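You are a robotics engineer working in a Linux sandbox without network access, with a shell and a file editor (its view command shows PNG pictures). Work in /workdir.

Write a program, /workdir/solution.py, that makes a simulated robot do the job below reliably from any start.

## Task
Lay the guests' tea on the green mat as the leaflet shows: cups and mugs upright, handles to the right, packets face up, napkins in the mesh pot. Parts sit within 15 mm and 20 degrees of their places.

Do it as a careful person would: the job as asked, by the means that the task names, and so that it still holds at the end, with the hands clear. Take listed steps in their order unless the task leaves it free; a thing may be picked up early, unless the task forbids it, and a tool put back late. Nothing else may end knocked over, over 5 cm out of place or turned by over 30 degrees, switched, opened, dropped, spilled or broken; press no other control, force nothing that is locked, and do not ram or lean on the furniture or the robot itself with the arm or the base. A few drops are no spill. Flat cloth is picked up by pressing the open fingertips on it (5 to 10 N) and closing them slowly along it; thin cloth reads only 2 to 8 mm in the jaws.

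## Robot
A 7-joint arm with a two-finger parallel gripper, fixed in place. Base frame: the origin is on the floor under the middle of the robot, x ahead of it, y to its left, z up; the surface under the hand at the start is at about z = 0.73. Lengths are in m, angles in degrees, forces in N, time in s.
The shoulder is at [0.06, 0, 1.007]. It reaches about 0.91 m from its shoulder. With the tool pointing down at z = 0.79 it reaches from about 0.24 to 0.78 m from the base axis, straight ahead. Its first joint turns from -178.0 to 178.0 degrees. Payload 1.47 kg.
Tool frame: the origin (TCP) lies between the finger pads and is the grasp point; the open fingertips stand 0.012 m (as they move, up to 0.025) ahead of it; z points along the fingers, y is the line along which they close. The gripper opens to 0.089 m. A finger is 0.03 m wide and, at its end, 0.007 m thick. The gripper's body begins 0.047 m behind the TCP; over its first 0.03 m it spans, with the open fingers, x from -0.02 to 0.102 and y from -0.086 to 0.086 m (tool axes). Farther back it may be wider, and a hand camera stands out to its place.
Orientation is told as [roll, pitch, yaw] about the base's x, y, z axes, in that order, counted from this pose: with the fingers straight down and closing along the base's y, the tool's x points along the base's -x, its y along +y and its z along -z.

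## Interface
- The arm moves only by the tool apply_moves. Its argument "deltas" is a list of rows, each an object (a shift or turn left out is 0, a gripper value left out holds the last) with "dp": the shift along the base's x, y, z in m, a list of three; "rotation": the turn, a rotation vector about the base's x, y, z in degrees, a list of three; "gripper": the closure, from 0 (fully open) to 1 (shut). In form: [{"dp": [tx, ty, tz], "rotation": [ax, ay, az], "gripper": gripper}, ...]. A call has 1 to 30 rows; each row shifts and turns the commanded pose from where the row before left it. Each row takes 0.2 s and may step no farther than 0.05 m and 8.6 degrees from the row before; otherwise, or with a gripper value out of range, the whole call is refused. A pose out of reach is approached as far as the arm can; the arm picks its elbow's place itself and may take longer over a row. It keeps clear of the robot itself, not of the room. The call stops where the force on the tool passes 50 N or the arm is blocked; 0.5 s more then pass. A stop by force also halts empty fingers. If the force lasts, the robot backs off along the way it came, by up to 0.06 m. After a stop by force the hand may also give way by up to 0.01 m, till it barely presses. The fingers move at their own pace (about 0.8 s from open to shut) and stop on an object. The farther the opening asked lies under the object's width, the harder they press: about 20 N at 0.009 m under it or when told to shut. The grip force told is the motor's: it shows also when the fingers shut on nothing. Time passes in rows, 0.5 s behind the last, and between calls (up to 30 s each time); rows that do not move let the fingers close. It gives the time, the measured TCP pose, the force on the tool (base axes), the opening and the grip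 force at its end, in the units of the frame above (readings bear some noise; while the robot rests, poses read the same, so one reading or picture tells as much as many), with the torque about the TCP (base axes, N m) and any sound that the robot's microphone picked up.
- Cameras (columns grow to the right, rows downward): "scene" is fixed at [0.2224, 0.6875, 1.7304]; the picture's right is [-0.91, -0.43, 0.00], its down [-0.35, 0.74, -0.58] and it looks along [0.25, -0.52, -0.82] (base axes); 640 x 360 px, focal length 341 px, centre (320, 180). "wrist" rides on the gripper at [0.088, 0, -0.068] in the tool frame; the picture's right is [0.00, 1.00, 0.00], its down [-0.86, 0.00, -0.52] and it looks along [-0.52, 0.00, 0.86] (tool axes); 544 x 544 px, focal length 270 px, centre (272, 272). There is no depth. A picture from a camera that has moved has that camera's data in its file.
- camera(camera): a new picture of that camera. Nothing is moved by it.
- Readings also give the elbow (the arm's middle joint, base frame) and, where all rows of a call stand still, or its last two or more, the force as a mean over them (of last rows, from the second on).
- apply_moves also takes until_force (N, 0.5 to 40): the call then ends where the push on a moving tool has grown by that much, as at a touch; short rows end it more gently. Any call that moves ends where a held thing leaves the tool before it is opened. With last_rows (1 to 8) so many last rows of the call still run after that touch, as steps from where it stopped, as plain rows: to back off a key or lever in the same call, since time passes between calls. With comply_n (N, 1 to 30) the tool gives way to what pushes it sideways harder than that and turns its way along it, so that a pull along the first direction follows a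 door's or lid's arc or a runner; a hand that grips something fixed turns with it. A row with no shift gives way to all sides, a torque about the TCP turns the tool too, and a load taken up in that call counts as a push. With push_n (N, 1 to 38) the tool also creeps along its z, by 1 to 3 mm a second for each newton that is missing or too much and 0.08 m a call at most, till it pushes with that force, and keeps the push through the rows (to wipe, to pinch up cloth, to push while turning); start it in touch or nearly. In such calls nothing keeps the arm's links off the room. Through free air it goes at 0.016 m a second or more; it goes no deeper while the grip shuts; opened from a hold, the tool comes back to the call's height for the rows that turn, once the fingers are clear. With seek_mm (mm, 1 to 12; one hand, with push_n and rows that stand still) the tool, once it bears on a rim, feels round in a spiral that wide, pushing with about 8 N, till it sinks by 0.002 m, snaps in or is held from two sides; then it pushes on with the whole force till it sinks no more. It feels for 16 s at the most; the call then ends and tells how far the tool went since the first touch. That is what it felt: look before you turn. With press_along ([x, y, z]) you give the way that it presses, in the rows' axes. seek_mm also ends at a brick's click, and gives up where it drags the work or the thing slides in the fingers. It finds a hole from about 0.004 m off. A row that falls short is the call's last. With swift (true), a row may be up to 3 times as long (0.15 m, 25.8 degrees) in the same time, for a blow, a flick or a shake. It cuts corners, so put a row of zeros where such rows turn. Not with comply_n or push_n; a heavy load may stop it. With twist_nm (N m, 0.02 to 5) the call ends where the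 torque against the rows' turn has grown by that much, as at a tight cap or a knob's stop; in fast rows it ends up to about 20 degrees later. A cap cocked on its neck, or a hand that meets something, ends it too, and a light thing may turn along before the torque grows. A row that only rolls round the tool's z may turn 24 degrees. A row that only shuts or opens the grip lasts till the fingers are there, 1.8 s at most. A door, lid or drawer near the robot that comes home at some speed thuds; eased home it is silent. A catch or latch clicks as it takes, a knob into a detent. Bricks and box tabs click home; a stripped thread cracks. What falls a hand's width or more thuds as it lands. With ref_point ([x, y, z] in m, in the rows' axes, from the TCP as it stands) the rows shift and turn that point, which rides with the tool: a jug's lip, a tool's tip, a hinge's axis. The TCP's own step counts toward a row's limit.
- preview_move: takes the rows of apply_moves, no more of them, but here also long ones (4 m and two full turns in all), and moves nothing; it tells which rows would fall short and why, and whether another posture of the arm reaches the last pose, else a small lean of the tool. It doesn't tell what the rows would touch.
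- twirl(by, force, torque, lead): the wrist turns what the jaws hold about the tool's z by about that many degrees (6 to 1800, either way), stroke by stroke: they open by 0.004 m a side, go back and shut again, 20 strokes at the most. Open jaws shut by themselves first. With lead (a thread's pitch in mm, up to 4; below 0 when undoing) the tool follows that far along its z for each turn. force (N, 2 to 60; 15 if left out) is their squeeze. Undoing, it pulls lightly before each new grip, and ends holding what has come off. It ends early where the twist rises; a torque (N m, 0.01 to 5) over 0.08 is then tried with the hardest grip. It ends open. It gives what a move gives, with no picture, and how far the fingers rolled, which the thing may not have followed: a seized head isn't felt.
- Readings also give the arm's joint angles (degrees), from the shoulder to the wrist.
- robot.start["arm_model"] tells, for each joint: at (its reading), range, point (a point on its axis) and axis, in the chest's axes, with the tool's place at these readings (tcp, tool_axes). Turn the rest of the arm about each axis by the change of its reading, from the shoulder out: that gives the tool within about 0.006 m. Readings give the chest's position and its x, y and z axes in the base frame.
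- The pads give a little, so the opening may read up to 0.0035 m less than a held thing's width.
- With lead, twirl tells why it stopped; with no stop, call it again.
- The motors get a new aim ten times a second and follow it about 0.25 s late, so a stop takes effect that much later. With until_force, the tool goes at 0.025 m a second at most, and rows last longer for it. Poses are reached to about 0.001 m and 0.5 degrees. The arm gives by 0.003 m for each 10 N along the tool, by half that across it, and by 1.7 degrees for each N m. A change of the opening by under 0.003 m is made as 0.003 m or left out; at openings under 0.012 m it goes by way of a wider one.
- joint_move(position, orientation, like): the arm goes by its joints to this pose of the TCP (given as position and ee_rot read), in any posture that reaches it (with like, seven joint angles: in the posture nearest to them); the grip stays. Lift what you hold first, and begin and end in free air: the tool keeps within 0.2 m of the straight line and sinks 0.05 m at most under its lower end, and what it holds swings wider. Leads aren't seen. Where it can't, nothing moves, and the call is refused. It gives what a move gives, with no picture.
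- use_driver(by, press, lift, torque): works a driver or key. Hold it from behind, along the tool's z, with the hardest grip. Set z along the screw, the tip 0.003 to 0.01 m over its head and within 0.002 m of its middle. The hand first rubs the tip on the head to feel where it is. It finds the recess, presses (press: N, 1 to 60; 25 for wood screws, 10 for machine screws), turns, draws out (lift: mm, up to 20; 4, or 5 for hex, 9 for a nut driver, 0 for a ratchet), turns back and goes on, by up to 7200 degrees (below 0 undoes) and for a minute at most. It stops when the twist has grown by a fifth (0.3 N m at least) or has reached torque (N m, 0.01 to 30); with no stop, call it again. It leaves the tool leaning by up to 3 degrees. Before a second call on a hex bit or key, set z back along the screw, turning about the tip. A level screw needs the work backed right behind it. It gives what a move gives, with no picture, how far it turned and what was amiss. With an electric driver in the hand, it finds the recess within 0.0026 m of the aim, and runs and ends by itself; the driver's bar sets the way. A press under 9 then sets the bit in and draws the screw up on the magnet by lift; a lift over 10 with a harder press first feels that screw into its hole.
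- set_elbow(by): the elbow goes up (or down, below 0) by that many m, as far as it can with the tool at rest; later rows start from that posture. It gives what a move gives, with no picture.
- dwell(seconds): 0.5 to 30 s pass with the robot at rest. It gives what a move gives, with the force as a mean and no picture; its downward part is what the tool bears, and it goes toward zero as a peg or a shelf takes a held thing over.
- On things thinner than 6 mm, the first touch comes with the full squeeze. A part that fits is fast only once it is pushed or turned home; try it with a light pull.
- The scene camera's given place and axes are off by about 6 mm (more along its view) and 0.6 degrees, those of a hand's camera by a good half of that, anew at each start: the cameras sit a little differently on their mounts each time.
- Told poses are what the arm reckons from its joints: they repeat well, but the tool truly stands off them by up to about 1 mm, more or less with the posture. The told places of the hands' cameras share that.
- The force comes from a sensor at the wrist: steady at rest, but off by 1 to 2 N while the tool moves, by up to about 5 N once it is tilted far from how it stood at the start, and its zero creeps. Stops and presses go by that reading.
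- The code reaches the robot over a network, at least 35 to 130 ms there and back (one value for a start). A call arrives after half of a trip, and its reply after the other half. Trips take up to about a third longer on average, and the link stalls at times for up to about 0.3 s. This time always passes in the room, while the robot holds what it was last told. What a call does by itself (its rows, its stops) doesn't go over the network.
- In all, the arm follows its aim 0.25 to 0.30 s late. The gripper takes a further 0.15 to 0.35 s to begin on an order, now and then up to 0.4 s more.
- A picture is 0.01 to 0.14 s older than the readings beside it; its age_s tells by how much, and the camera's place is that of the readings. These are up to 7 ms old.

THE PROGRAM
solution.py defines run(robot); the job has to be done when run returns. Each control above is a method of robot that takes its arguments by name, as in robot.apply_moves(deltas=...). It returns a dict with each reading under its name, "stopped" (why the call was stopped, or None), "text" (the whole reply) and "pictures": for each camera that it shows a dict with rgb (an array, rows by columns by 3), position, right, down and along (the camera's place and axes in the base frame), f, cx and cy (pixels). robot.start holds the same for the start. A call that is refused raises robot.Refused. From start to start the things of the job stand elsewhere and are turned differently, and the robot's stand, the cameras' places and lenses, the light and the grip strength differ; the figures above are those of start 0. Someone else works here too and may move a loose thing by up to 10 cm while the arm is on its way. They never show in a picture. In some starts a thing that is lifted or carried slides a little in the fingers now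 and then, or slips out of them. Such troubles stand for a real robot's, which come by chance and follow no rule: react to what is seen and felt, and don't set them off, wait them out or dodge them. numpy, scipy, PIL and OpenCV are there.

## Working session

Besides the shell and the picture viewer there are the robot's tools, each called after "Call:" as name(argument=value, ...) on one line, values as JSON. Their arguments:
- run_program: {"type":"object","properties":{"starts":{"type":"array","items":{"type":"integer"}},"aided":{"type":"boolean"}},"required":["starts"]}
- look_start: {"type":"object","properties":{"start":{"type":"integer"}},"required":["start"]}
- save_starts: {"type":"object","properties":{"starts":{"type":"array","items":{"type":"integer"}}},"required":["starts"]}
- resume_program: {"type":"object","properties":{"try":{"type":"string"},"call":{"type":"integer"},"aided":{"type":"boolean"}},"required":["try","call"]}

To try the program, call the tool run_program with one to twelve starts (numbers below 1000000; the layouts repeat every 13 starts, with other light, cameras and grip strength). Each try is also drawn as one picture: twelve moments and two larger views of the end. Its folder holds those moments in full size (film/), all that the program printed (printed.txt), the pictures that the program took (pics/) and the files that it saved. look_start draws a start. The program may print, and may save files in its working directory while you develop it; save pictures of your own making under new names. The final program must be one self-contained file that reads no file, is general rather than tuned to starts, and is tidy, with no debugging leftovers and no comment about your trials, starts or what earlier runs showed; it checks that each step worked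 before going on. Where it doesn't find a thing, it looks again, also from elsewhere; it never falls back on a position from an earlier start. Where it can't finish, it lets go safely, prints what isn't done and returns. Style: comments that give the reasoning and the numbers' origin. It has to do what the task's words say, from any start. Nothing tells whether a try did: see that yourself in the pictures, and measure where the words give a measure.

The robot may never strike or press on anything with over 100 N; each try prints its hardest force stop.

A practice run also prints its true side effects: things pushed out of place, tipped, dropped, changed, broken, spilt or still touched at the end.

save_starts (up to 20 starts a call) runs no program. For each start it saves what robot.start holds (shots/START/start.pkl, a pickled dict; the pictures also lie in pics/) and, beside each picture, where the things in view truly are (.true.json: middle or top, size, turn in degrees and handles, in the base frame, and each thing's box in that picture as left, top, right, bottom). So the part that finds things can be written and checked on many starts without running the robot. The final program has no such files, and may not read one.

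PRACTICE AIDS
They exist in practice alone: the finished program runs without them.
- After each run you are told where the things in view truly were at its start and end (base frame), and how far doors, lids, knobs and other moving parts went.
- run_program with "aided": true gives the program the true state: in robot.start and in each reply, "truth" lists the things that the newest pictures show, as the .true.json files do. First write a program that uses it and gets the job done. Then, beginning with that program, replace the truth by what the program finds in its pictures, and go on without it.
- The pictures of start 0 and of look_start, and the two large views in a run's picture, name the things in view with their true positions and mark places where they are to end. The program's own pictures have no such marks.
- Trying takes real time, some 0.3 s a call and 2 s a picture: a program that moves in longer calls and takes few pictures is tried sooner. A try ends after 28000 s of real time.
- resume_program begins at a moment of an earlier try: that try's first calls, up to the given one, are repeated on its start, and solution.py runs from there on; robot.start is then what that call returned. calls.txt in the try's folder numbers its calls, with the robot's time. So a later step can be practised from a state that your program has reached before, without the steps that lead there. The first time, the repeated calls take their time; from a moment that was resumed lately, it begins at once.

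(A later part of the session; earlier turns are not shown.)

```bash
cd /workdir && wc -l src/*.py && cat src/8_job.py
```

```text
   151 src/1_geometry.py
   224 src/2_arm.py
   143 src/3_pictures.py
   141 src/4_finding.py
   432 src/5_things.py
   135 src/6_room.py
   356 src/7_planning.py
   504 src/8_job.py
  2086 total

# ---------------------------------------------------------------------------- the job

TABLE = 0.73                        # as the interface tells it; the calibration checks it
# Places in the mat's frame whose pictures cover the table within reach, and a second such round.
ROUNDS = ([(0, -0.36), (0.3, -0.36), (0.28, 0), (0.3, 0.4), (0, 0.4)],
          [(0, 0.65), (0.25, 0.6), (0.15, 0.25), (-0.05, 0), (0.15, -0.25), (0.1, -0.5)])


class Job:
    def __init__(self, robot):
        self.robot, self.arm = robot, Arm(robot)
        self.errors, self.tint = np.zeros(8), 0.0
        self.room = self.planner = self.home = None
        self.held = None            # (part, grips, hand pose in its frame) while the jaws hold it

    # ---- the first look round

    def picture(self):
        arm = self.arm
        return self.robot.camera(camera="wrist")["pictures"]["wrist"], arm.pose, arm.width, arm.joints[6]

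    def shoot(self):
        return Shot(*self.picture(), self.errors, self.tint)

    def set_up(self):
        """Finds the mat and calibrates the hand camera on it. Returns a picture of it."""
        arm, height = self.arm, TABLE + MAT_THICKNESS
        # Nothing on the table is higher than the leaflet's 0.27 m.
        arm.go(shift(z=max(0, height + 0.35 - arm.pose[2, 3])) @ arm.pose)
        # If it is not where the scene camera suggests, the hand camera looks all round.
        _, suggested = find_mat(Shot(self.robot.start["pictures"]["scene"]), height)
        for guess in [suggested] + [turn(Z, yaw) @ shift(0.48, 0, height) for yaw in (0, 45, 90, -45, -90)]:
            if not arm.kinematics.solve(viewing(guess[:3, 3], bearing(guess[:, 0]), 0, 0.4)[None])[1][0]:
                continue
            arm.change_posture(viewing(guess[:3, 3], bearing(guess[:, 0]), 0, 0.4))
            pictures = [self.picture()]
            score, mat = find_mat(Shot(*pictures[0]), height)
            if score < 0.55:
                continue
            # Views from opposite sides tell an error of the camera's mounting from one of the mat's place.
            for yaw, slope in ((80, -25), (0, 0), (-80, 25)):
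                arm.go(viewing((mat @ shift(-0.02))[:3, 3], bearing(mat[:, 0]) + yaw, slope, 0.27))
                pictures.append(self.picture())
            arm.go(shift(z=height + 0.32 - arm.aim[2, 3]) @ arm.aim)
            told, free = (calibrate([Shot(*picture) for picture in pictures], mat, levelled=levelled)
                          for levelled in (True, False))
            # The pictures tell the height only to 5 mm, so the told one holds unless another fits clearly better.
            mat, errors, quality = free if free[2] > told[2] + 0.08 else told
            if quality > 0.5:
                colours = [Shot(*picture, errors).sample(grid(mat, 0.14, 0.19, 0.005)) for picture in pictures]
                self.errors, self.tint = errors, np.nanmedian(colours, axis=(0, 1, 2)) - MAT_COLOUR
                self.room, self.home = Room(mat), viewing(mat[:3, 3], bearing(mat[:, 0]), 0, 0.4)
                self.planner = Planner(arm, self.room)
                return Shot(*pictures[0], self.errors, self.tint)
        raise Mishap("the mat was not found")

    def sweep(self, places):
        """Pictures of the places (in the mat's frame) from above everything on the table."""
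        shots = []
        for place in places:
            point = (self.room.mat @ shift(*place))[:3, 3]
            yaw, slopes = bearing(point - self.arm.kinematics.shoulder), np.arange(0, 41, 10)
            hands = np.array([viewing(point, yaw, slope, 0.4 / np.cos(np.radians(slope))) for slope in slopes])
            if self.reach(hands[cheapest(slopes / 30 + self.planner.strain(hands, OPEN), 5)]):
                shots.append(self.shoot())
        return shots

    def survey(self):
        """Finds the leaflet, the wall, the bare table and the parts."""
        shots = [self.set_up()]
        for places in ROUNDS:
            shots += self.sweep(places)
            if self.map_room(shots):
                return
        raise Mishap("the leaflet was not found, so no way is known to be free")

    def map_room(self, shots):
        room = self.room
        points, yaws = room.cells.reshape(-1, 3), bearing(room.mat[:, 0]) + np.arange(-45, 46, 1.5)
        finds = [find for shot in shots for find in search(LEAFLET, shot, points, yaws)]
        score, pose = max(finds, key=lambda find: find[0], default=(0, None))
        if score < LEAFLET.trust:
            return False
        room.fixtures += [solid.moved(pose) for solid in LEAFLET.solids]
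        for shot in shots:
            room.note(shot)
        room.add_wall()
        self.assign(room.parts, shots)
        # Of two alike, the one nearer to the mat is taken first.
        for first, second in zip(room.parts, room.parts[1:]):
            twins = first.name == second.name and not second.lost
            if twins and apart(second.pose, room.mat) < apart(first.pose, room.mat):
                first.shape, first.pose, second.shape, second.pose = second.shape, second.pose, first.shape, first.pose
        # Now that the parts are known, they can be told from what else lies on the table.
        room.votes[:] = 0
        for shot in shots:
            room.note(shot)
        return True

    def assign(self, parts, shots):
        """Gives the lost parts the best finds, anywhere on the table, that are not some other part."""
        room = self.room
        points = room.cells[ndimage.binary_dilation(room.top, iterations=3)]
        points = points[norm(points - self.arm.kinematics.shoulder) < 1.0]
        kinds = {part.name: part for part in parts}
        finds = [find for part in kinds.values() for shot in shots for find in self.finds(part, shot, points)]
        for _, shape, pose in sorted(finds, key=lambda find: -find[0]):
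            part = next((part for part in parts if part.lost and part.name == shape.name), None)
            if part and not room.clashes(part, shape, pose):
                part.shape, part.pose, part.lost = shape, pose, False

    # ---- looking at one part

    def finds(self, part, shot, points):
        """Trusted finds (score, shape, pose) of the part among the points."""
        room, eye = self.room, shot.pose[:3, 3]
        points = points[unit(eye - points)[:, 2] > 0.6]
        points = points[~room.hidden(eye, points, room.fixtures)]
        points[:, 2] = room.surface(points)
        in_base = np.zeros(len(points), bool)
        if part.base is not None and not part.base.lost:
            in_base = norm((points - part.base.pose[:3, 3])[:, :2]) < 0.027
            points[in_base, 2] = part.target()[2, 3]
        finds, propped = [], part.shapes[0].propped if part.missed else []
        for shape in part.shapes + propped:
            # The napkins stand nowhere but in the pot.
            for score, pose in search(shape, shot, points[in_base] if shape is NAPKINS[0] else points):
                # Where another part is known to be, the clearly better match counts. But a missed cup
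                # may have fallen on a saucer; an empty saucer scores up to 0.9 as a cup.
                rivals = [0.87 if propped and other.shapes is SAUCER else polish(other.shape, shot, other.pose)[0]
                          for other in room.clashes(part, shape, pose)]
                if score > shape.trust and score > max(rivals, default=0) + 0.05:
                    finds.append((score, shape, pose))
        return finds

    def view(self, point, distance, part=None, avoid=()):
        arm = self.arm
        if arm.width < OPEN - 0.005:
            arm.grip(OPEN)
        # With the upper arm upright, the first and third joint can wind up against each other.
        if abs(arm.joints[2]) > 60 or abs(arm.joints[4]) > 130 or arm.joints[5] < 10:
            self.unwind()
        for _ in range(2):
            if self.reach(self.planner.views(point, distance, part, avoid)):
                return self.shoot()
            if self.planner.route(self.home) is not None:
                break
            # No way at all leads on from here, as when a joint has come to its stop.
            self.unwind()
        raise Mishap("no view of it can be reached")

    def hunt(self, part):
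        """Searches the whole table for a lost part, beginning where it was last seen."""
        points = apply(self.room.mat, [(*place, 0) for places in ROUNDS for place in places])
        if part.pose is not None:
            points = points[np.argsort(norm(points - part.pose[:3, 3]))]
        for point in points:
            with contextlib.suppress(Mishap):
                self.assign([part], [self.view(point, 0.33)])
                if not part.lost:
                    return
        raise Mishap("it is nowhere to be seen")

    def update(self, part, shot, span):
        """Takes the best find of the part within the span from where it was. False if there is none."""
        before = part.pose
        finds = self.finds(part, shot, grid(shift(*before[:3, 3]), span, span, 0.003).reshape(-1, 3))
        if finds:
            _, part.shape, part.pose = max(finds, key=lambda find: find[0] - 0.3 * apart(find[2], before))
            if apart(part.pose, before) > 0.015:
                part.tried = []
        part.missed = not finds or part.shape not in part.shapes
        return bool(finds)

    def look(self, part):
        """Finds the part anew from right above it, or else from other sides and farther off."""
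        if part.lost:
            self.hunt(part)
        room, used = self.room, []
        for distance in (0.25, 0.25, 0.3, 0.36, 0.42):
            aimed = part.pose
            shot = self.view(aimed[:3, 3] + part.shape.height / 2 * Z, distance, part, used)
            self.follow_mat(shot)
            if not self.update(part, shot, 0.55 * distance):
                used.append(shot.pose[:3, 3])
                continue
            # Its neighbours may have been pushed.
            for other in room.found():
                near = other is not part and apart(other.pose, part.pose) < 0.2
                if near and self.still_there(other, shot, 0.004) is False:
                    self.update(other, shot, 0.1)
            room.note(shot)
            if apart(part.pose, aimed) < 0.04:
                if part.shape in SPOON and self.face_down(part, shot):
                    part.shape = FACE_DOWN
                return
        part.lost = True
        raise Mishap("it is not to be seen")

    def face_down(self, spoon, shot):
        """Whether the spoon has turned over. A doubt is settled from close by."""
        if rim_light(shot, spoon.pose) > 0.03:
            return False
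        return rim_light(self.view(apply(spoon.pose, bowl_outline(0, 4)).mean(axis=0), 0.15, spoon), spoon.pose) < -0.06

    def follow_mat(self, shot):
        """If the picture does not show the mat where it was, finds it anew from high above."""
        room = self.room
        if self.shows(shot, MAT, room.mat, room.solids(), 0.004) is False:
            shots = [self.view(room.mat[:3, 3], 0.36)]
            # The things on it spoil its outline, so the place where it was is tried too.
            guesses = room.mat, find_mat(shots[0], room.mat[2, 3])[1]
            fits = [calibrate(shots, guess, corrected=True) for guess in guesses]
            mat, _, quality = max(fits, key=lambda fit: fit[2])
            if quality > 0.3 and unlikeness(mat, room.mat) > 0.003:
                room.move_mat(mat)

    def still_there(self, part, shot, leeway):
        return self.shows(shot, part.shape, part.pose, self.room.solids(part) + part.solids()[:1], leeway)

    def shows(self, shot, shape, pose, solids, leeway):
        """Whether the marks that the solids leave in sight show the shape at the pose. None if none are in sight."""
        eye, marks = shot.pose[:3, 3], []
        for mark in shape.round_marks + shape.marks:
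            points = apply(pose, mark.probes)
            hidden = self.room.hidden(eye, points + 0.008 * unit(eye - points), solids)
            plain = (np.isfinite(shot.sample(points)[..., 0]) & ~hidden).all(axis=0)
            if plain.mean() > 0.3:
                marks.append(Mark(mark.probes[:, plain], mark.test))
        if not marks:
            return None
        # The tray and the spoon rest raise a part by up to 10 mm.
        for rise in (0, 0.005, 0.01):
            score, seen = polish(shape, shot, shift(z=rise) @ pose, marks)
            if score > 0.55 and unlikeness(shift(z=-rise) @ seen, pose) < leeway:
                return True
        return False

    # ---- moving the hand

    def drive(self, path):
        stopped = self.arm.follow(path)
        if stopped:
            raise Mishap(f"the arm stopped ({stopped})")

    def reach(self, goals):
        """Goes to the first of the goals to which there is a free way. False if there is none."""
        for goal in goals:
            path = self.planner.route(goal, self.held)
            if path is not None:
                self.drive(path)
                return True
        return False

    def travel(self, goal):
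        if not self.reach([goal]):
            raise Mishap("there is no free way")

    def touch(self, goal, force):
        """Goes on in rows of 2 mm, so that a contact stays gentle. True if it met one."""
        start = self.arm.aim
        way = goal[:3, 3] - start[:3, 3]
        parts = np.linspace(0, 1, int(norm(way) / 0.002) + 2)[1:]
        return bool(self.arm.follow([shift(*part * way) @ start for part in parts], force))

    def approach(self, part, grips, hand):
        """Brings the hand over the part, and makes sure that nobody has moved it meanwhile."""
        part.tried.append(hand)
        self.arm.grip(grips.opening)
        self.travel(grips.backed(part.pose @ hand, HOVER))
        # A view from here may be poor. Once looks from above have twice found it unmoved, they count.
        if len(part.tried) <= 2 and not self.still_there(part, self.shoot(), 0.016):
            raise Mishap("it is no longer where it was")

    def fetch(self, part, grips, hand):
        """Comes in to the part and grips it."""
        arm, goal = self.arm, part.pose @ hand
        self.approach(part, grips, hand)
        if grips.feel:
            blocked = arm.go(grips.backed(goal, 0.018), 4)
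            if not blocked and self.touch(grips.backed(goal, -0.005), 2):
                # The fingertips come forward as they close.
                arm.go(grips.backed(arm.aim, 0.0007 + finger_reach(grips.width) - finger_reach(grips.opening)))
        else:
            blocked = arm.go(grips.backed(goal, 0.012), 4) or self.touch(goal, 4)
            blocked = blocked and norm((arm.pose - goal)[:3, 3]) > 0.004
        if blocked:
            arm.go(grips.backed(goal, HOVER))
            raise Mishap("the fingers met something")
        self.seize(part, grips, hand)

    def seize(self, part, grips, hand):
        # 15 mm under its width gives the full squeeze.
        self.arm.grip(max(0, grips.width - 0.015))
        if not grips.holds(self.arm.width):
            self.arm.grip(grips.opening)
            self.arm.go(grips.backed(self.arm.aim, HOVER))
            raise Mishap("the jaws did not close on it")
        self.held = part, grips, hand

    def deliver(self, target):
        """Carries the held part till its frame is at the target, sets it down and opens a little."""
        _, grips, hand = self.held
        goal = target @ hand
        if grips.slanted:
            # A pinched saucer hangs down by about 10 degrees, and so lands 4 mm nearer to the hand.
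            goal = shift(*0.004 * unit(goal[:2, 2])) @ goal
        self.travel(goal)
        if not grips.holds(self.arm.width):
            raise Mishap("it slipped out")
        if not self.arm.go(shift(z=0.012) @ goal, 3):
            self.touch(shift(z=-0.002 if grips.slanted else -0.012) @ goal, 3)
        # If it has slid in the jaws it lands early, but by no more than the pads' length.
        if (self.arm.pose - goal)[2, 3] > 0.042:
            self.arm.go(shift(z=0.02) @ self.arm.aim)
            raise Mishap("it met something on the way down")
        self.arm.grip(grips.release)
        self.held = None

    def recover(self):
        """After a mishap: puts back what the jaws still hold, and draws the hand up."""
        arm = self.arm
        if self.held:
            part, grips, hand = self.held
            if grips.holds(arm.width):
                try:
                    self.deliver(part.pose)
                except Mishap:
                    self.touch(shift(z=self.room.table - arm.aim[2, 3]) @ arm.aim, 3)
            if self.held:
                below = arm.pose @ inverse(hand)
                part.pose = shift(*below[:2, 3], self.room.table) @ turn(Z, bearing(below[:, 0]))
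            arm.grip(grips.release)
            self.held = None
            arm.go(grips.backed(arm.aim, 0.06), 6)

    def unwind(self):
        """Brings the arm back into its plain posture, high over the mat, where there is room for that."""
        arm = self.arm
        arm.go(shift(z=max(0, (self.home - arm.aim)[2, 3])) @ arm.aim)
        arm.go(shift(*(self.home - arm.aim)[:3, 3]) @ arm.aim)
        arm.change_posture(self.home)

    # ---- moving a part

    def move(self, part, grips, targets, extra=0.0):
        """Takes the part to the best of the targets. False if there is no way to."""
        plan = self.planner.transfer(part, grips, np.array(targets), extra) if len(targets) else None
        if plan is None:
            return False
        hand, target = plan
        self.fetch(part, grips, hand)
        self.deliver(target)
        part.pose, part.tried = target, []
        if part.shape.tipping and grips is part.shape.tipping[0]:
            _, quarter, part.shape = part.shape.tipping
            part.pose = target @ inverse(quarter)
            if part.shape.grips is None:
                self.tip_again(part)
        self.drive(blend(self.arm.aim, grips.backed(self.arm.aim, 0.06)))
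        return True

    def tip_again(self, part):
        """Gives a cup its second quarter turn. In between, the open jaws stay round it so that it cannot roll off."""
        grips, quarter, upright = part.shape.tipping
        part.tried.append(grips.hands[0])
        self.drive(blend(self.arm.aim, part.pose @ grips.hands[0]))
        self.seize(part, grips, grips.hands[0])
        target = part.pose @ part.shape.tipped()
        self.deliver(target)
        part.shape, part.pose, part.tried = upright, target @ inverse(quarter), []

    def park(self, part, shun=()):
        """Gets the part to where it is out of the way, and easy to take to its place. False if there is no way to."""
        shape = part.shape
        if shape is NAPKINS[0]:
            # Out of the pot they would not keep standing.
            return False
        part.parked.append(part.pose)

        def carry(grips, outline):
            poses, costs = self.planner.free_poses(part, outline, range(0, 360, 45), True, shun)
            costs += self.planner.prospects(part, poses)
            # It should not end as it has lain before.
            for before in part.parked:
                costs += [3 * ramp(unlikeness(pose, before), 0.12, 0.04) for pose in poses]
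            best = cheapest(costs, 100)
            return self.move(part, grips, poses[best], costs[best])

        # Drawing it along is surer than a spare grip, so it gets the first three turns.
        return (carry(shape.grips, shape.balls[:, :3]) or len(part.parked) <= 3 and self.draw(part)
                or shape.spare_grips and carry(shape.spare_grips, circle(norm(shape.balls[:, :2]).max(), 0, 16))
                or self.draw(part))

    def draw(self, part):
        """Presses a fingertip on a flat part that no grip reaches, and draws it nearer or clear of its neighbours."""
        plan = part.shape.presses and self.planner.pull(part)
        if not plan:
            return False
        arm, (hand, way) = self.arm, plan
        goal = part.pose @ hand
        self.approach(part, part.shape.presses, hand)
        if not arm.go(shift(z=0.015) @ goal, 4) and self.touch(shift(z=-0.008) @ goal, 2.5):
            # 4 N is well under what dents soft food.
            arm.drag(way, 4)
            part.pose, part.tried = shift(*(arm.pose - goal)[:2, 3]) @ part.pose, []
        self.drive(blend(arm.aim, shift(z=0.05) @ arm.aim))
        return True

    def make_room(self, part):
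        """Parks the nearest of the parts that may keep the hand from the part or from its place."""
        others = self.room.movable(part)
        # One that is laid already is only taken if it is right beside the part.
        costs = [(apart(other.pose, part.pose) + 0.13 if other.laid()
                  else min(apart(other.pose, part.pose), apart(other.pose, part.place)))
                 - other.shape.height + 0.1 * len(other.parked) for other in others]
        return any(costs[index] < 0.2 and self.put_aside(others[index], (part.pose, part.place))
                   for index in cheapest(costs, 3))

    def put_aside(self, part, shun=()):
        """Parks the part, unless a closer look shows that it is in its place after all. False if it cannot."""
        astray = not part.laid()
        self.look(part)
        if astray and part.laid():
            return True
        parked = self.park(part, shun)
        if parked:
            self.look(part)
        return parked

    def advance(self, part):
        """Makes the next move that the part needs. False if none is possible."""
        shape = part.shape
        if part.last_move():
            # Either end of the napkins may come up.
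            for _ in range(1 if shape is part.shapes[0] else 2):
                if self.move(part, *part.last_move()):
                    return True
                part.pose = part.pose @ turn(Z, shape.period)
            return self.park(part)
        stations, costs = self.planner.stations(part)
        # Where it cannot be tipped as it lies, it is first taken to a station as it is.
        ways = [(shape.tipping[0], shape.tipped()), (shape.grips, np.eye(4)), (shape.spare_grips, np.eye(4))]
        if shape.rolling and len(part.tried) > 1:
            ways.insert(0, shape.rolling)
        return (any(grips and self.move(part, grips, stations @ change, costs) for grips, change in ways)
                or self.draw(part))

    def lay(self, part):
        """Looks at the part and moves it, until it is seen in its place. Returns what hindered that, or None."""
        troubles, checking = [], part.laid()
        # The longest honest way takes six moves; the rest is for mishaps.
        for attempt in range(20):
            try:
                obstacle = self.room.in_the_way(part)
                if obstacle and self.put_aside(obstacle):
                    continue
                self.look(part)
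                if part.within(*(PASSABLE if checking or attempt > 7 else GOOD)):
                    return None
                if self.advance(part):
                    troubles = []
                    continue
                if part.laid():
                    return None
                if not self.make_room(part):
                    raise Mishap("no grip on it can be reached")
            except Mishap as mishap:
                troubles.append(str(mishap))
                self.recover()
                if troubles[-4:] == 4 * troubles[-1:]:
                    break
        return troubles[-1] if troubles else "it would not stay in its place"

    def work(self):
        """Lays the parts in order, then checks them all and lays again any that are off. Returns the failures."""
        self.survey()
        parts = self.room.parts
        failures, due = dict.fromkeys(parts), parts
        for _ in range(3):
            # A part that is seen pushed from its place comes before all the later ones again.
            for _ in range(2 * len(parts)):
                if due:
                    part = due[0]
                    on_nothing = part.base is not None and not part.base.laid()
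                    failures[part] = f"the {part.base.name} for it is not in place" if on_nothing else self.lay(part)
                    due = [other for other in parts if other in due[1:] or not (failures[other] or other.laid())]
            # This view also leaves the hand open and clear of everything.
            shot = self.view(self.room.mat[:3, 3], 0.34)
            self.follow_mat(shot)
            due = [part for part in parts if failures[part] or not self.still_there(part, shot, 0.008)]
            if not due:
                break
        return [f"the {part.name}: {reason}" for part, reason in failures.items() if reason]


def run(robot):
    try:
        failures = Job(robot).work()
    except Mishap as mishap:
        failures = [f"the setting was given up, since {mishap}"]
    for failure in failures:
        print("Not done:", failure)
```

```bash
cd /workdir && cat src/5_things.py
```

```text
# ---------------------------------------------------------------------------- the things

TILTS, FAR_TILTS = (0, -15, 15, -30, 30), (-45, -30, -15, 15, 30, 45, 55)


class Grips:
    """Ways to take a thing: (tool pose in its frame, cost).

    width is what the jaws read on it. They come in wider by play, and let go wider by slack.
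    The hand comes from above, or along the fingers if slanted. With feel, the fingertips first
    touch the surface. A lifted thing hangs lower by droop. A third item in an option is how the
    thing turns as the jaws close.
    """

    def __init__(self, options, width, play, slack=0.006, slanted=False, feel=False, droop=0.0):
        self.hands, self.costs, *self.turns = (np.array(column) for column in zip(*options))
        self.width, self.opening, self.release = width, min(width + play, OPEN), width + slack
        self.slanted, self.feel, self.droop = slanted, feel, droop

    def backed(self, hands, distance):
        """The hand poses drawn back by a distance."""
        return hands @ shift(z=-distance) if self.slanted else shift(z=distance) @ hands

    def holds(self, width):
        return abs(width - self.width) < min(0.007, 0.65 * self.width)


class Shape:
    """A thing as it rests one way up, in a frame on the surface under its middle.

    The spare grips only serve to get it to a better spot, and so do presses, with which it is
    drawn along. It looks the same after a turn by period. Where it has to be tipped, tipping
    holds the grips for that, the quarter turn as a change of frame, and the shape that it then
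    has; rolling holds the like for a turn about its own axis. A find counts if its score is over
    trust; right ones reach about 0.9. After a fall it may also have one of the propped shapes.
    """

    def __init__(self, name, solids, round_marks, marks, grips, spare_grips=None, presses=None, period=360, trust=0.62):
        self.name, self.solids, self.round_marks, self.marks = name, solids, round_marks, marks
        self.grips, self.spare_grips, self.presses = grips, spare_grips, presses
        self.period, self.trust = period, trust
        self.tipping, self.rolling, self.propped = None, None, []
        self.balls = np.vstack([skin(solid) for solid in solids])
        self.height = self.balls[:, 2].max()

    def tipped(self):
        """Its frame once it is tipped on the spot, with the hand still facing the same way."""
        grips, quarter, _ = self.tipping
        return turn(Z, yaw_of(grips.hands[0]) - yaw_of(quarter @ grips.hands[0])) @ quarter


def skin(solid):
    """Balls of no size round a solid's foot, waist and top."""
    rim = circle(solid.half[0], 0, 14) if len(solid.half) == 2 else np.vstack(
        [rectangle(*solid.half[:2]), polygon(rectangle(*solid.half[:2]), 0.02)[0]])
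    points = apply(solid.pose, np.vstack([rim + level * solid.half[-1] * Z for level in (-1, 0, 1)]))
    return np.column_stack([points, np.zeros(len(points))])


def block(half_x, half_y, height, x=0.0, z=0.0):
    return Solid(shift(x, 0, z + height / 2), half_x, half_y, height / 2)


def drum(radius, height):
    return Solid(shift(z=height / 2), radius, height / 2)


def spots(xs, ys, z):
    return np.array(list(itertools.product(xs, ys, [z])))


def fingertips_at(x, z, yaw, tilt, width):
    """The hand whose fingertips (30 mm wide) are over x, with their lower corner at z."""
    middle = x, 0, z + 0.015 * abs(np.sin(np.radians(tilt)))
    return hand_at(middle, yaw, tilt) @ shift(z=-finger_reach(width))


def across(xs, tilts, z, width, corner=0.0):
    """Grips across a long thing; those near its middle and upright are the safest.

    Leaning fingertips bite a thin thing with their lower corner, which is that far from their middle.
    """
    return [(shift(x) @ turn(Z, yaw) @ fingertips_at(corner * np.sign(tilt), z, 0, tilt, width),
             abs(x) / 0.06 + abs(tilt) / 30) for x in xs for yaw in (0, 180) for tilt in tilts]


def askew(xs, skews, tilts, z, width, corner=0.0):
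    """Grips for a long thing that is hard to get at: leaning far, or askew, so that it turns in the jaws."""
    turns = [(x, skew, shift(x) @ turn(Z, skew) @ shift(-x)) for x in xs for skew in skews]
    return [(turned @ hand, cost + abs(skew) / 30, turned) for x, skew, turned in turns
            for hand, cost in across((x,), tilts, z, width, corner)]


def over_end(leans):
    """The yaws and tilts of a hand that leans toward +x, over the end of a thing that is to come up."""
    return [(yaw, side * lean) for lean in leans for yaw, side in ((0, -1), (180, 1))]


def pressing(x, z):
    """Poses in which the shut fingers' lowest point is at (x, 0, z), to draw a flat thing along."""
    options = []
    for yaw, tilt, spin in itertools.product(range(0, 360, 8), (20, 32, 40, 48), (0, -35, 35, -70, 70)):
        hand = hand_at((0, 0, 0), yaw, tilt) @ turn(Z, spin)
        balls = carried(hand[None], finger_balls(0))[0]
        bottoms = balls[:, :3] - balls[:, 3:] * Z
        lowest = bottoms[bottoms[:, 2] < bottoms[:, 2].min() + 0.0005].mean(axis=0)
        options.append((shift(x, 0, z) @ shift(*-lowest) @ hand, tilt / 60 + abs(spin) / 150))
    return Grips(options, 0, 0)


def packet(name, paper, picture):
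    """118 x 58 x 22 mm, with x toward the top of its print, where a dark bowl is shown."""
    angles = np.linspace(np.pi / 2, 3 * np.pi / 2, 7)
    bowl = np.column_stack([0.0258 + 0.019 * np.cos(angles), 0.016 * np.sin(angles) - 0.0033, np.full(7, 0.02)])
    return Shape(name + " packet", [block(0.059, 0.029, 0.013), block(0.048, 0.021, 0.022)],
                 [patch(circle(0.017, 0.02, 12), paper)],
                 [patch(spots((0.013, 0.020), (-0.009, -0.003, 0.003), 0.02), picture),
                  edge(polygon(bowl, 0.006), -0.5 * LIGHT),
                  patch(spots((-0.052, -0.035, 0.0, 0.047, 0.054), (-0.02, -0.004, 0.012), 0.016), paper),
                  edge(polygon(rectangle(0.0585, 0.0285, 0.012), 0.012), 0.3 * LIGHT, 0.0025)],
                 Grips(across((0, -0.015, 0.015, -0.038, 0.038), TILTS, 0.003, 0.058), 0.0575, 0.011, 0.005),
                 Grips(askew((0, -0.02, 0.02), (0, -15, 15, -28, 28), FAR_TILTS, 0.003, 0.058), 0.0575, 0.031),
                 pressing(0, 0.022))


def bowl_outline(inset, count):
    return circle(1, 0, count) * (0.0155 - inset, 0.0112 - inset, 0) + (0.039, 0, 0.005)


def rim_light(shot, pose):
    """How much lighter the edge of a spoon's bowl is than 3 mm farther in.

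    From close by that is over 0 for its hollow and under -0.1 for its back.
    """
    _, pose = polish(SPOON[0], shot, pose)
    rings = np.array([bowl_outline(inset, 24) for inset in np.arange(-2, 14) * 0.0005])
    light, _, yellow = np.moveaxis(shot.sample(apply(pose, rings)), -1, 0)
    # Going inward in steps of 0.5 mm, the edge is where the brass begins.
    profiles = np.take_along_axis(light, (yellow[:10] > 0.55).argmax(axis=0) + np.arange(7)[:, None], axis=0)
    return np.median(np.nan_to_num(profiles[:3].max(axis=0) - profiles[-1]))


def spoon():
    """108 mm long, with x toward the bowl; the handle is 6 to 9 mm wide. Face up, and face down."""
    handle = spots(np.linspace(-0.05, 0.018, 9), (0,), 0.004)
    ends = np.array([(-0.054, 0, 0.004), (0.0545, 0, 0.005)])
    middle = np.tile(0.004 * Z, (8, 1))
    grips = across((0.004, -0.008, -0.02, -0.032, -0.042), TILTS, 0.0, 0.008, 0.009)
    # A corner of the fingertips is too small to turn it far.
    spare_grips = (askew((0.01, -0.012, -0.034), (-15, 15, -30, 30, -45, 45), (0, -15, 15), 0.0, 0.008, 0.009)
                 + askew((0.01, -0.012, -0.034), (0, -15, 15), (-30, 30, -45, 45), 0.0, 0.008, 0.009))
    face_up, face_down = (
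        Shape("spoon", [block(0.039, 0.0045, 0.006, x=-0.015), block(0.016, 0.011, 0.007, x=0.039)],
              [patch(middle[:1], BRASS), contrast([middle], [circle(0.011, 0.004, 8)], 0.25 * YELLOW)],
              [patch(handle, BRASS), patch(spots((0.032, 0.039, 0.046), (-0.006, 0, 0.006), 0.004), BRASS),
               ridge((handle, np.tile(X, (9, 1))), 0.35 * YELLOW, 0.006),
               edge(polygon(bowl_outline(0, 12), 0.006), 0.3 * YELLOW),
               edge((ends, np.array([-Y, Y])), 0.25 * YELLOW, 0.003)],
              Grips(grips, 0.0075, 0.014, 0.007, feel=True),
              Grips(spare_grips, 0.0075, 0.04, feel=True),
              pressing(0.039, 0.002)) for _ in range(2))
    # Stood on its bowl 20 degrees past upright, it comes down on its other side when it is let go.
    raising = [(fingertips_at(-0.033, 0, 0, tilt, 0.008), abs(tilt - 52) / 30) for tilt in (52, 45, 58)]
    face_down.tipping = (Grips(raising, 0.0075, 0.014, 0.004, feel=True),
                         shift(0.054) @ turn(Z, 180) @ turn(Y, 110) @ shift(-0.054, 0, -0.003), face_up)
    return face_up, face_down


def saucer():
    """Too wide for the jaws, so it is pinched at its rim with the hand leaning 45 degrees outward."""
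    pinches = [(turn(Z, yaw) @ hand_at((0.0455, 0, 0.0125), 90 * side, 0, 45 * side)
                @ shift(z=-finger_reach(0.005)), 0) for yaw in range(0, 360, 15) for side in (-1, 1)]
    return Shape("saucer", [drum(0.053, 0.019)],
                 [patch(circle(0.041, 0.014, 12), WHITE), ridge(ring(0.049, 0.017), -0.12 * YELLOW, 0.004),
                  edge(ring(0.047, 0.016), 0.35 * LIGHT)], [],
                 Grips(pinches, 0.005, 0.011, 0.011, slanted=True, droop=0.012), period=15)


def pot():
    """Black mesh with a silver rim, gripped just under that rim, where it is stiff."""
    grips = [(hand_at((0, 0, 0.073), yaw, tilt), abs(tilt) / 30)
             for yaw in range(0, 360, 15) for tilt in (0, -15, 15, 30, 45)]
    # Where there is no room for the open jaws, they pinch its wall, 20 mm deep and centred at half that depth.
    # With its curve across the flat pads, the wall reads 8 mm.
    pinches = [(turn(Z, yaw) @ shift(y=0.032 * side)
                @ fingertips_at(0.01 * np.tan(np.radians(tilt)), 0.068, 0, tilt, 0.008), tilt / 30)
               for yaw in range(0, 360, 15) for side in (-1, 1) for tilt in (0, 20, 35, 45)]
    upright = Shape("pot", [drum(0.036, 0.088)],
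                    [patch(circle(0.0348, 0.087, 12), WHITE), ridge(ring(0.0348, 0.087), 0.5 * LIGHT, 0.004),
                     patch(np.vstack([circle(0.02, 0.04, 6), circle(0.02, 0.01, 6)]), BLACK)], [],
                    Grips(grips, 0.0705, 0.0185, 0.014), Grips(pinches, 0.008, 0.015, 0.011), period=15)

    # Fallen on its side it has its rim toward +x. The TCP stays 8 mm short of its axis.
    def gripping(x, options):
        hands = [hand_at((x, 0, 0.036), yaw, tilt) @ shift(z=-0.008) for yaw, tilt in options]
        return Grips([(hand, abs(tilt) / 60) for hand, (_, tilt) in zip(hands, options)], 0.0705, 0.0185, 0.014)

    laid = shift(z=0.036) @ turn(Y, 90) @ shift(z=-0.044)
    flanks, rim = spots(np.linspace(-0.04, 0.035, 8), (-0.0355, 0.0355), 0.036), arch(0.0355, 0.043, 0.036)
    fallen = Shape("pot", [drum(0.036, 0.088).moved(laid)], [patch(circle(0.024, 0.062, 12), MESH)],
                   [ridge(rim, 0.3 * LIGHT, 0.004), patch(rim[0], SHADED_WHITE),
                    patch(np.vstack([arch(0.035, x, 0.036)[0] for x in (-0.04, -0.02, 0.02)]), MESH),
                    edge((flanks, -np.sign(flanks[:, 1:2]) * X), -0.25 * LIGHT, 0.003),
                    border(arch(0.035, -0.044, 0.036), 0.003)],
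                   gripping(0.02, list(itertools.product((0, 180), (0, -20, 20)))), trust=0.82)
    fallen.tipping = gripping(0.027, over_end((35, 45, 55, 25))), inverse(laid), upright
    return [upright, fallen]


def napkins():
    """A bundle of 116 x 52 x 18 mm with a 21 mm green band: standing, and lying along x."""
    # A saucer seen behind the empty pot's rim can score 0.89 as their top; the true top scores 1.
    standing = Shape("napkins", [block(0.009, 0.026, 0.116)], [patch(circle(0.004, 0.116, 4), WHITE)],
                     [patch(spots((-0.004, 0.004), (-0.02, -0.01, 0, 0.01, 0.02), 0.116), WHITE),
                      edge(polygon(rectangle(0.009, 0.026, 0.116), 0.008), 0.3 * LIGHT)],
                     Grips(across((0,), (0, -20, 20), 0.092, 0.052), 0.051, 0.024), period=180, trust=0.92)
    band = spots((-0.0103, 0.0103), np.linspace(-0.02, 0.02, 5), 0.018)
    lying = Shape("napkins", [block(0.058, 0.026, 0.018)],
                  [patch(circle(0.005, 0.018, 4), GREEN), patch(circle(0.022, 0.018, 12), WHITE)],
                  [edge((band, np.sign(band[:, :1]) * Y), -0.5 * LIGHT),
                   patch(spots((-0.05, -0.025, 0.025, 0.05), (-0.019, 0, 0.019), 0.018), WHITE),
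                   edge(polygon(rectangle(0.058, 0.026, 0.018), 0.012), 0.4 * LIGHT)],
                  Grips(across((0, -0.02, 0.02), TILTS, 0.002, 0.052), 0.051, 0.02),
                  Grips(askew((0, -0.025, 0.025), (0, -18, 18, -35, 35), FAR_TILTS, 0.002, 0.052), 0.051, 0.038),
                  pressing(0, 0.018), period=180)
    # The hand leans over the end that comes up, so near it that the fingers stay above the pot's rim.
    leaning = [(fingertips_at(0.040, 0.0015, yaw, tilt, 0.052), abs(abs(tilt) - 45) / 30)
               for yaw, tilt in over_end((25, 35, 45, 55))]
    lying.tipping = Grips(leaning, 0.051, 0.02, 0.008), shift(z=0.058) @ turn(Y, -90) @ shift(z=-0.009), standing
    return [standing, lying]


def vessel(name, height, foot, belly, waist, handle):
    """A cup or mug: upright, upside down, and fallen on its side.

    Its wall has a radius of 29 mm and foot is that of its base. The rest are depths under the rim:
    belly where the wall begins to narrow, waist where it is gripped, and handle that part's
    centre line as (radius, depth).
    """
    radius, width, band = 0.029, 0.057, 0.14 * height
    handle = np.array([(out, 0, depth) for out, depth in handle])
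    body = drum(radius, height)
    loop = Solid(shift(*(handle.min(axis=0) + handle.max(axis=0)) / 2), 0.013, 0.004, np.ptp(handle[:, 2]) / 2 + 0.004)

    def shape(frame, solids, *marks_and_grips):
        # White on white is easily imagined, so these shapes have to fit more closely than the others.
        return Shape(name, [solid.moved(frame) for solid in solids], *marks_and_grips, trust=0.84)

    def handle_marks(points):
        # Its width of 8 mm tells it from the lines that are printed on the mat.
        points = points + 0.002 * Z
        return [ridge((points, np.tile(X, (len(points), 1))), 0.1 * LIGHT, 0.007, (-0.0018, 0.0018)),
                patch(np.vstack([points - 0.002 * Y, points + 0.002 * Y]), WHITE)]

    def round_grip(x, z, yaw, tilt):
        # With the TCP 13 mm short of the middle, the rim and the handle clear the gripper's body.
        return hand_at((x, 0, z), yaw, tilt) @ shift(z=-0.013)

    def from_above(z):
        """The grips and the spare grips."""
        return [Grips([(round_grip(0, z, yaw + off, tilt), abs(off) / 50 + abs(tilt) / 30)
                       for yaw in (0, 180) for off in (0, -20, 20, -40, 40) for tilt in tilts], width, 0.018, 0.009)
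                for tilts in ((0, -15, 15), (-30, 30, 45))]

    def tipping(x, z):
        # From 30 degrees one way to 60 the other, neither the camera nor the wrist meets the table.
        return Grips([(round_grip(x, z, 0, -30), 0)], width, 0.018, 0.007)

    half = len(handle) // 2
    base = [patch(circle(0.012, height, 6), WHITE), edge(ring(foot, height), 0.08 * LIGHT - 0.025 * YELLOW),
            even(circle(foot - 0.004, height, 16), circle(foot / 2 - 0.002, height, 16)), border(ring(radius, belly))]
    upturned = shape(np.eye(4), [body, loop], base, handle_marks(handle[half:]), *from_above(waist))

    righted = shift(z=height) @ turn(X, 180)
    rim = [patch(circle(0.027, height, 12), WHITE), ridge(ring(0.027, height), 0.15 * LIGHT, 0.004),
           patch(circle(0.018, height, 8), SHADED_WHITE)]
    upright = shape(righted, [body, loop], rim, handle_marks(apply(righted, handle[:half])),
                    *from_above(height - waist))

    # Between its two quarter turns it lies with the handle up, and is not let out of the jaws.
    laid = shift(z=radius) @ turn(Y, -90) @ shift(z=-waist)
    lying = shape(laid, [body, loop], [], [], None)
    upturned.tipping = tipping(0, waist), laid, lying
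    lying.tipping = tipping(0, radius), righted @ inverse(laid), upright

    # Left to itself it mostly rolls till the handle meets the table, so it is gripped 6 mm higher.
    # The frame is under the blue band, which is easy to find.
    def arc(across, depth):
        return arch(across, band - depth, radius)

    def band_marks(spread, top):
        return [trace(circle(spread, top, 12), BAND_BLUE), trace(circle(0.012, top, 6), WHITE)]

    def level(x, span, options):
        return Grips([(round_grip(x, radius + 0.001, yaw + skew, tilt), abs(tilt) / 30 + abs(skew) / 10)
                      for yaw, tilt in options for skew in (0, -12, 12)], span, 0.018)

    rolled = shift(band - waist) @ laid
    flanks = spots(band - np.linspace(0.002, belly - 0.002, 8), (-radius, radius), radius)
    side = [patch(arc(radius, band)[0], BAND_BLUE), ridge(arc(radius, band), -0.3 * YELLOW, 0.0065),
            patch(np.vstack([arc(0.024, depth)[0] for depth in (waist, height - 0.008)]), SHADED_WHITE),
            border((flanks, np.tile(X, (16, 1)))), border(arc(foot, height))]
    fallen = shape(rolled, [body, loop.moved(turn(Z, 118)), loop.moved(turn(Z, -118))], band_marks(0.01, 0.057), side,
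                   level(band - height / 2, height, itertools.product((90, -90), (0, -20, 20, 35, 50))))
    fallen.spare_grips = level(band - waist, width, itertools.product((0, 180), (0, -20, 20, 35, 50)))
    fallen.tipping = tipping(band - waist, radius + 0.006), righted @ inverse(rolled), upright
    # A handle that stays 35 to 100 degrees from the top is in a finger's way, but the two ends are free.
    fallen.rolling = (level(band - height / 2, height, ((90, -30), (-90, 30))),
                      shift(z=radius) @ turn(X, 60) @ shift(z=-radius))

    def propped(lean):
        """On its narrowing wall or on the edge of something, with its base that many degrees above its rim."""
        wall = np.vstack([circle(radius, 0, 4), circle(radius, belly, 4), circle(foot, height, 4)])
        leaning = shift(-radius * np.sin(np.radians(lean))) @ turn(Y, lean) @ shift(z=-radius)
        leaning = shift(z=-apply(leaning @ rolled, wall)[:, 2].min()) @ leaning
        frame = leaning @ rolled
        top, (x, _, z) = apply(leaning, [2 * radius * Z])[0, 2], apply(frame, [waist * Z])[0]
        points, tangents = ring(foot, height) if lean > 0 else ring(radius, 0)
        marks = [Mark(apply(leaning, mark.probes), mark.test) for mark in side[:-1]]
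        marks.append(border((apply(frame, points), tangents @ frame[:3, :3].T)))
        # Its handle may be anywhere, so the jaws can also come in turned about its axis.
        options = [(frame @ turn(Z, roll) @ inverse(frame) @ round_grip(x, z, yaw, tilt), abs(roll) / 100)
                   for roll in (0, -35, 35) for yaw in ((180, 0) if lean > 0 else (0, 180)) for tilt in (-20, 0, 20)]
        result = shape(frame, [body], band_marks(0.006, top), marks, Grips(options, width, 0.028, 0.009))
        # It is tipped onto the end that is the lower one already.
        ending, level_shape = (np.eye(4), upturned) if lean > 0 else (righted, upright)
        result.tipping = Grips(options, width, 0.028, 0.009), ending @ inverse(frame), level_shape
        return result

    upright.propped = [propped(lean) for lean in range(-75, 76, 15) if lean]
    return [upright, upturned, fallen]


# Each thing's shapes, the one that it is to end in first. Sizes are measured in close pictures.
PACKETS = {
    "orange": [packet("orange", ((-0.9, 0.13, 0.21), (0.2, 0.27, 0.40)), ((-1.8, -0.9, -0.16), (-0.7, -0.25, 0.05)))],
    "purple": [packet("purple", ((-0.8, -0.02, -0.16), (0.3, 0.08, -0.06)), ((-1.6, 0.1, -0.8), (-0.4, 0.45, -0.25)))],
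    "blue": [packet("blue", ((-0.8, -0.22, -0.08), (0.2, -0.08, 0.01)), ((-1.9, -0.45, -0.55), (-0.8, -0.1, -0.2)))]}
(*SPOON, FACE_DOWN), SAUCER, POT, NAPKINS = spoon(), [saucer()], pot(), napkins()
MUG = vessel("mug", 0.072, 0.0285, 0.071, 0.036,
             [(0.034, 0.010), (0.040, 0.010), (0.046, 0.012), (0.052, 0.018), (0.054, 0.026),
              (0.052, 0.038), (0.047, 0.047), (0.041, 0.052), (0.035, 0.055)])
CUP = vessel("cup", 0.055, 0.018, 0.030, 0.024,
             [(0.034, 0.008), (0.039, 0.008), (0.044, 0.010), (0.048, 0.014), (0.049, 0.019),
              (0.048, 0.026), (0.044, 0.032), (0.039, 0.036), (0.034, 0.039)])
NESTED = {CUP[0], SAUCER[0]}, {NAPKINS[0], POT[0]}


def leaflet():
    """A board of 420 x 305 mm that leans back by 30 degrees, in a frame under its front edge."""
    board = shift(z=0.006) @ turn(Y, -60)
    front = apply(board, spots((0,), np.linspace(-0.2, 0.2, 21), 0))
    sides = [(apply(board, spots(np.linspace(0.005, 0.1, 10), (0.21 * side,), 0)), np.tile(-side * X, (10, 1)))
             for side in (-1, 1)]
    solids = [Solid(board @ shift(0.15, 0, -0.003), 0.1525, 0.21, 0.004), block(0.0965, 0.21, 0.008, x=0.0965),
              Solid(shift(0.193) @ turn(Y, -99) @ shift(0.134), 0.134, 0.21, 0.004)]
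    round_edge = circle(0.008, 0.006, 8)
    paper_on_wood = Mark([round_edge, round_edge * (-1, -1, 1)],
                         lambda colours: likeness(colours[:, 0], WHITE) * likeness(colours[:, 1], WOOD))
    return Shape("leaflet", solids, [paper_on_wood],
                 [edge((front, np.tile(-Y, (21, 1))), 0.4 * LIGHT, 0.003)]
                 + [edge(side, 0.25 * LIGHT, 0.003) for side in sides], None, trust=0.55)


def printed_mat():
    """The mat's border line; its long and its short sides each tell of a shift across them."""
    points, tangents = polygon(rectangle(*MAT_BORDER), 0.015)
    sides = [ridge((points[which], tangents[which]), 0.2 * LIGHT, 0.003) for which in (tangents.T[:2] != 0)]
    return Shape("mat", [block(*MAT_HALF, 0.001, z=-MAT_THICKNESS)], [], sides, None)


LEAFLET, MAT = leaflet(), printed_mat()


# The task allows 15 mm and 20 degrees; our own measure may be off by 3 mm and 4 degrees.
GOOD, PASSABLE = (0.006, 8), (0.012, 16)


class Part:
    """One thing of the job, with its place, and the part that it is to stand on or in."""

    def __init__(self, shapes, place, base=None):
        self.shapes, self.place, self.base = shapes, place, base
        self.name, self.shape, self.pose = shapes[0].name, None, None
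        self.lost = True            # it has to be searched for
        self.missed = False         # the last picture did not show it in one of its level shapes
        self.tried = []             # grips that failed, in its frame
        self.parked = []            # poses from which it had to be put somewhere else

    def solids(self):
        return [solid.moved(self.pose) for solid in self.shape.solids]

    def target(self):
        """Its place; in a saucer or the pot that is the middle of these, 5 mm up."""
        if self.base is None or not self.base.laid():
            return self.place
        return shift(*(self.base.pose[:3, 3] + 0.005 * Z - self.place[:3, 3])) @ self.place

    def last_move(self):
        """The grips and the targets that bring it to its place, or None if it has to be turned over first."""
        final = self.shapes[0]
        targets = np.array([self.target() @ turn(Z, yaw) for yaw in range(0, 360, final.period)])
        if self.shape is final:
            return final.grips, targets
        grips, quarter, _ = self.shape.tipping
        return (grips, targets @ quarter) if self.shapes is NAPKINS else None

    def within(self, distance, angle):
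        if self.lost or self.shape is not self.shapes[0]:
            return False
        scale = 360 / self.shape.period
        turned = abs(wrap(scale * (bearing(self.pose[:, 0]) - bearing(self.place[:, 0])))) / scale
        return (turned < angle and apart(self.pose, self.target()) < distance
                and apart(self.pose, self.place) < PASSABLE[0])

    def laid(self):
        return self.within(*PASSABLE) and (self.base is None or self.base.laid())


def setting(mat):
    """The parts in the order of the leaflet's steps."""
    def at(place, yaw=0):
        return mat @ shift(*place) @ turn(Z, yaw)

    # Of two alike, the place farther from where they wait comes first, so none is carried over its twin.
    saucers = [Part(SAUCER, at(place)) for place in SAUCER_PLACES]
    pot = Part(POT, at(POT_PLACE))
    return ([Part(PACKETS[colour], at(place)) for colour, place in FIELDS.items()]
            + [Part(MUG, at(place, -90)) for place in MUG_PLACES[::-1]] + saucers
            + [Part(CUP, saucer.place @ turn(Z, -90), saucer) for saucer in saucers[::-1]]
            + [Part(SPOON, at(place)) for place in SPOON_PLACES[::-1]] + [pot, Part(NAPKINS, pot.place, pot)])
```

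```bash
cd /workdir && grep -v "  #" runs/050_start176/log.txt | grep -n -i "spoon" | cut -c1-200 | head -60; ls runs/050_start176 | head -30
```

```text
11:FOUND spoon ('(0.121 0.325 -0.004 -83)', 0)
12:FOUND spoon ('(0.173 0.483 -0.004 -38)', 0)
45:NOT THERE spoon
57:NOT THERE spoon
106:NOT THERE spoon
118:NOT THERE spoon
142:NOT THERE spoon
205:NOT THERE spoon
208:LOOK spoon 0 (0.126 0.326 -0.004 -83) ERR [ 0.7 -0.7] dyaw 0 tilt 0 foot 0.741
209:FETCH spoon [-0.045  0.     0.028] yaw -0 lean 15
211:DROP spoon 10 34 (0.020 0.251 0.037 -61)
212:PRINT mishap fetch spoon | forced drop 22
220:LOOK spoon 0 (0.015 0.252 -0.004 -56) ERR [-0.5  0.6] dyaw -1 tilt 12 foot 0.730
221:FETCH spoon [-0.045 -0.     0.028] yaw 180 lean 15
223:DROP spoon 6 91 (0.006 0.215 0.040 -73)
224:PRINT mishap fetch spoon | forced drop 90
229:LOOK spoon 0 (0.003 0.219 -0.004 -66) ERR [ 0.4 -1.4] dyaw -1 tilt 4 foot 0.730
230:FETCH spoon [-0.035 -0.     0.028] yaw 180 lean 15
231:PRINT mishap fetch spoon | the jaws did not close on it
234:LOOK spoon 0 (0.003 0.221 -0.004 -65) ERR [0.3 0.2] dyaw -0 tilt 4 foot 0.730
235:FETCH spoon [-0.035 -0.     0.028] yaw 180 lean 15
236:PRINT mishap fetch spoon | the jaws did not close on it
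243:LOOK spoon 0 (0.003 0.220 -0.004 -66) ERR [ 0.7 -0.7] dyaw -1 tilt 4 foot 0.730
244:FETCH spoon [-0.035 -0.     0.028] yaw 180 lean 15
245:PRINT mishap fetch spoon | the jaws did not close on it
250:LOOK spoon 0 (0.004 0.220 -0.004 -64) ERR [ 1.7 -0.5] dyaw 1 tilt 4 foot 0.730
251:FETCH spoon [-0.035 -0.     0.028] yaw 180 lean 15
252:PRINT mishap fetch spoon | the jaws did not close on it
259:LOOK spoon 0 (0.172 0.482 -0.004 -40) ERR [ 0.3 -0.8] dyaw -1 tilt 0 foot 0.730
260:DRAW spoon True
263:LOOK spoon 0 (0.135 0.492 -0.004 -40) ERR [ 0.2 -0.6] dyaw -1 tilt 0 foot 0.730
264:DRAW spoon True
267:LOOK spoon 0 (0.158 0.461 -0.004 -38) ERR [ 1.3 -1. ] dyaw 1 tilt 0 foot 0.730
268:FETCH spoon [-0.008  0.     0.025] yaw 0 lean 0
270:DROP spoon 41 43 (0.158 -0.262 0.020 -44)
271:PRINT mishap fetch spoon | forced drop 38
274:LOOK spoon 0 (0.149 -0.258 -0.004 -52) ERR [-0.3  0.2] dyaw -1 tilt 0 foot 0.730
275:FETCH spoon [-0.045  0.     0.028] yaw -0 lean 15
279:NOT THERE spoon
282:LOOK spoon 0 (-0.075 0.067 0.000 1) ERR [ 0.8 -0.3] dyaw 2 tilt 0 foot 0.734
318:LOOK spoon 0 (0.003 0.221 -0.004 -64) ERR [0.8 0.4] dyaw 1 tilt 4 foot 0.730
319:FETCH spoon [-0.045 -0.     0.028] yaw 180 lean 15
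320:PRINT mishap fetch spoon | the jaws did not close on it
325:LOOK spoon 0 (0.002 0.221 -0.004 -65) ERR [-0.2  0.8] dyaw -0 tilt 4 foot 0.730
326:FETCH spoon [-0.045  0.     0.028] yaw -0 lean 15
327:PRINT mishap fetch spoon | the jaws did not close on it
330:LOOK spoon 0 (0.003 0.219 -0.004 -66) ERR [ 0.7 -1.3] dyaw -1 tilt 4 foot 0.730
331:FETCH spoon [-0.035 -0.     0.028] yaw 180 lean 15
333:PRINT mishap fetch spoon | the arm stopped (stopped in row 4: the held thing left the t
338:LOOK spoon 0 (0.003 0.223 -0.004 -65) ERR [0.2 0.8] dyaw 0 tilt 4 foot 0.730
339:FETCH spoon [-0.035 -0.     0.028] yaw 180 lean 15
340:PRINT mishap fetch spoon | the jaws did not close on it
343:LOOK spoon 0 (0.003 0.223 -0.004 -65) ERR [0.2 0.2] dyaw 0 tilt 4 foot 0.730
344:FETCH spoon [-0.035 -0.     0.028] yaw 180 lean 15
345:PRINT mishap fetch spoon | the jaws did not close on it
349:NOT THERE spoon
352:LOOK spoon 0 (0.003 0.223 -0.004 -65) ERR [ 0.2 -0. ] dyaw 0 tilt 4 foot 0.730
353:FETCH spoon [-0.035 -0.     0.028] yaw 180 lean 15
354:PRINT mishap fetch spoon | the jaws did not close on it
357:LOOK spoon 0 (0.003 0.224 -0.004 -65) ERR [0.1 1. ] dyaw 0 tilt 4 foot 0.730
calls.txt
film
film.png
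log.txt
p000.pkl
p001.pkl
p002.pkl
p003.pkl
p004.pkl
p005.pkl
p006.pkl
p007.pkl
p008.pkl
p009.pkl
p010.pkl
p011.pkl
p012.pkl
p013.pkl
p014.pkl
p015.pkl
p016.pkl
p017.pkl
p018.pkl
p019.pkl
p020.pkl
p021.pkl
p022.pkl
p023.pkl
p024.pkl
p025.pkl
```

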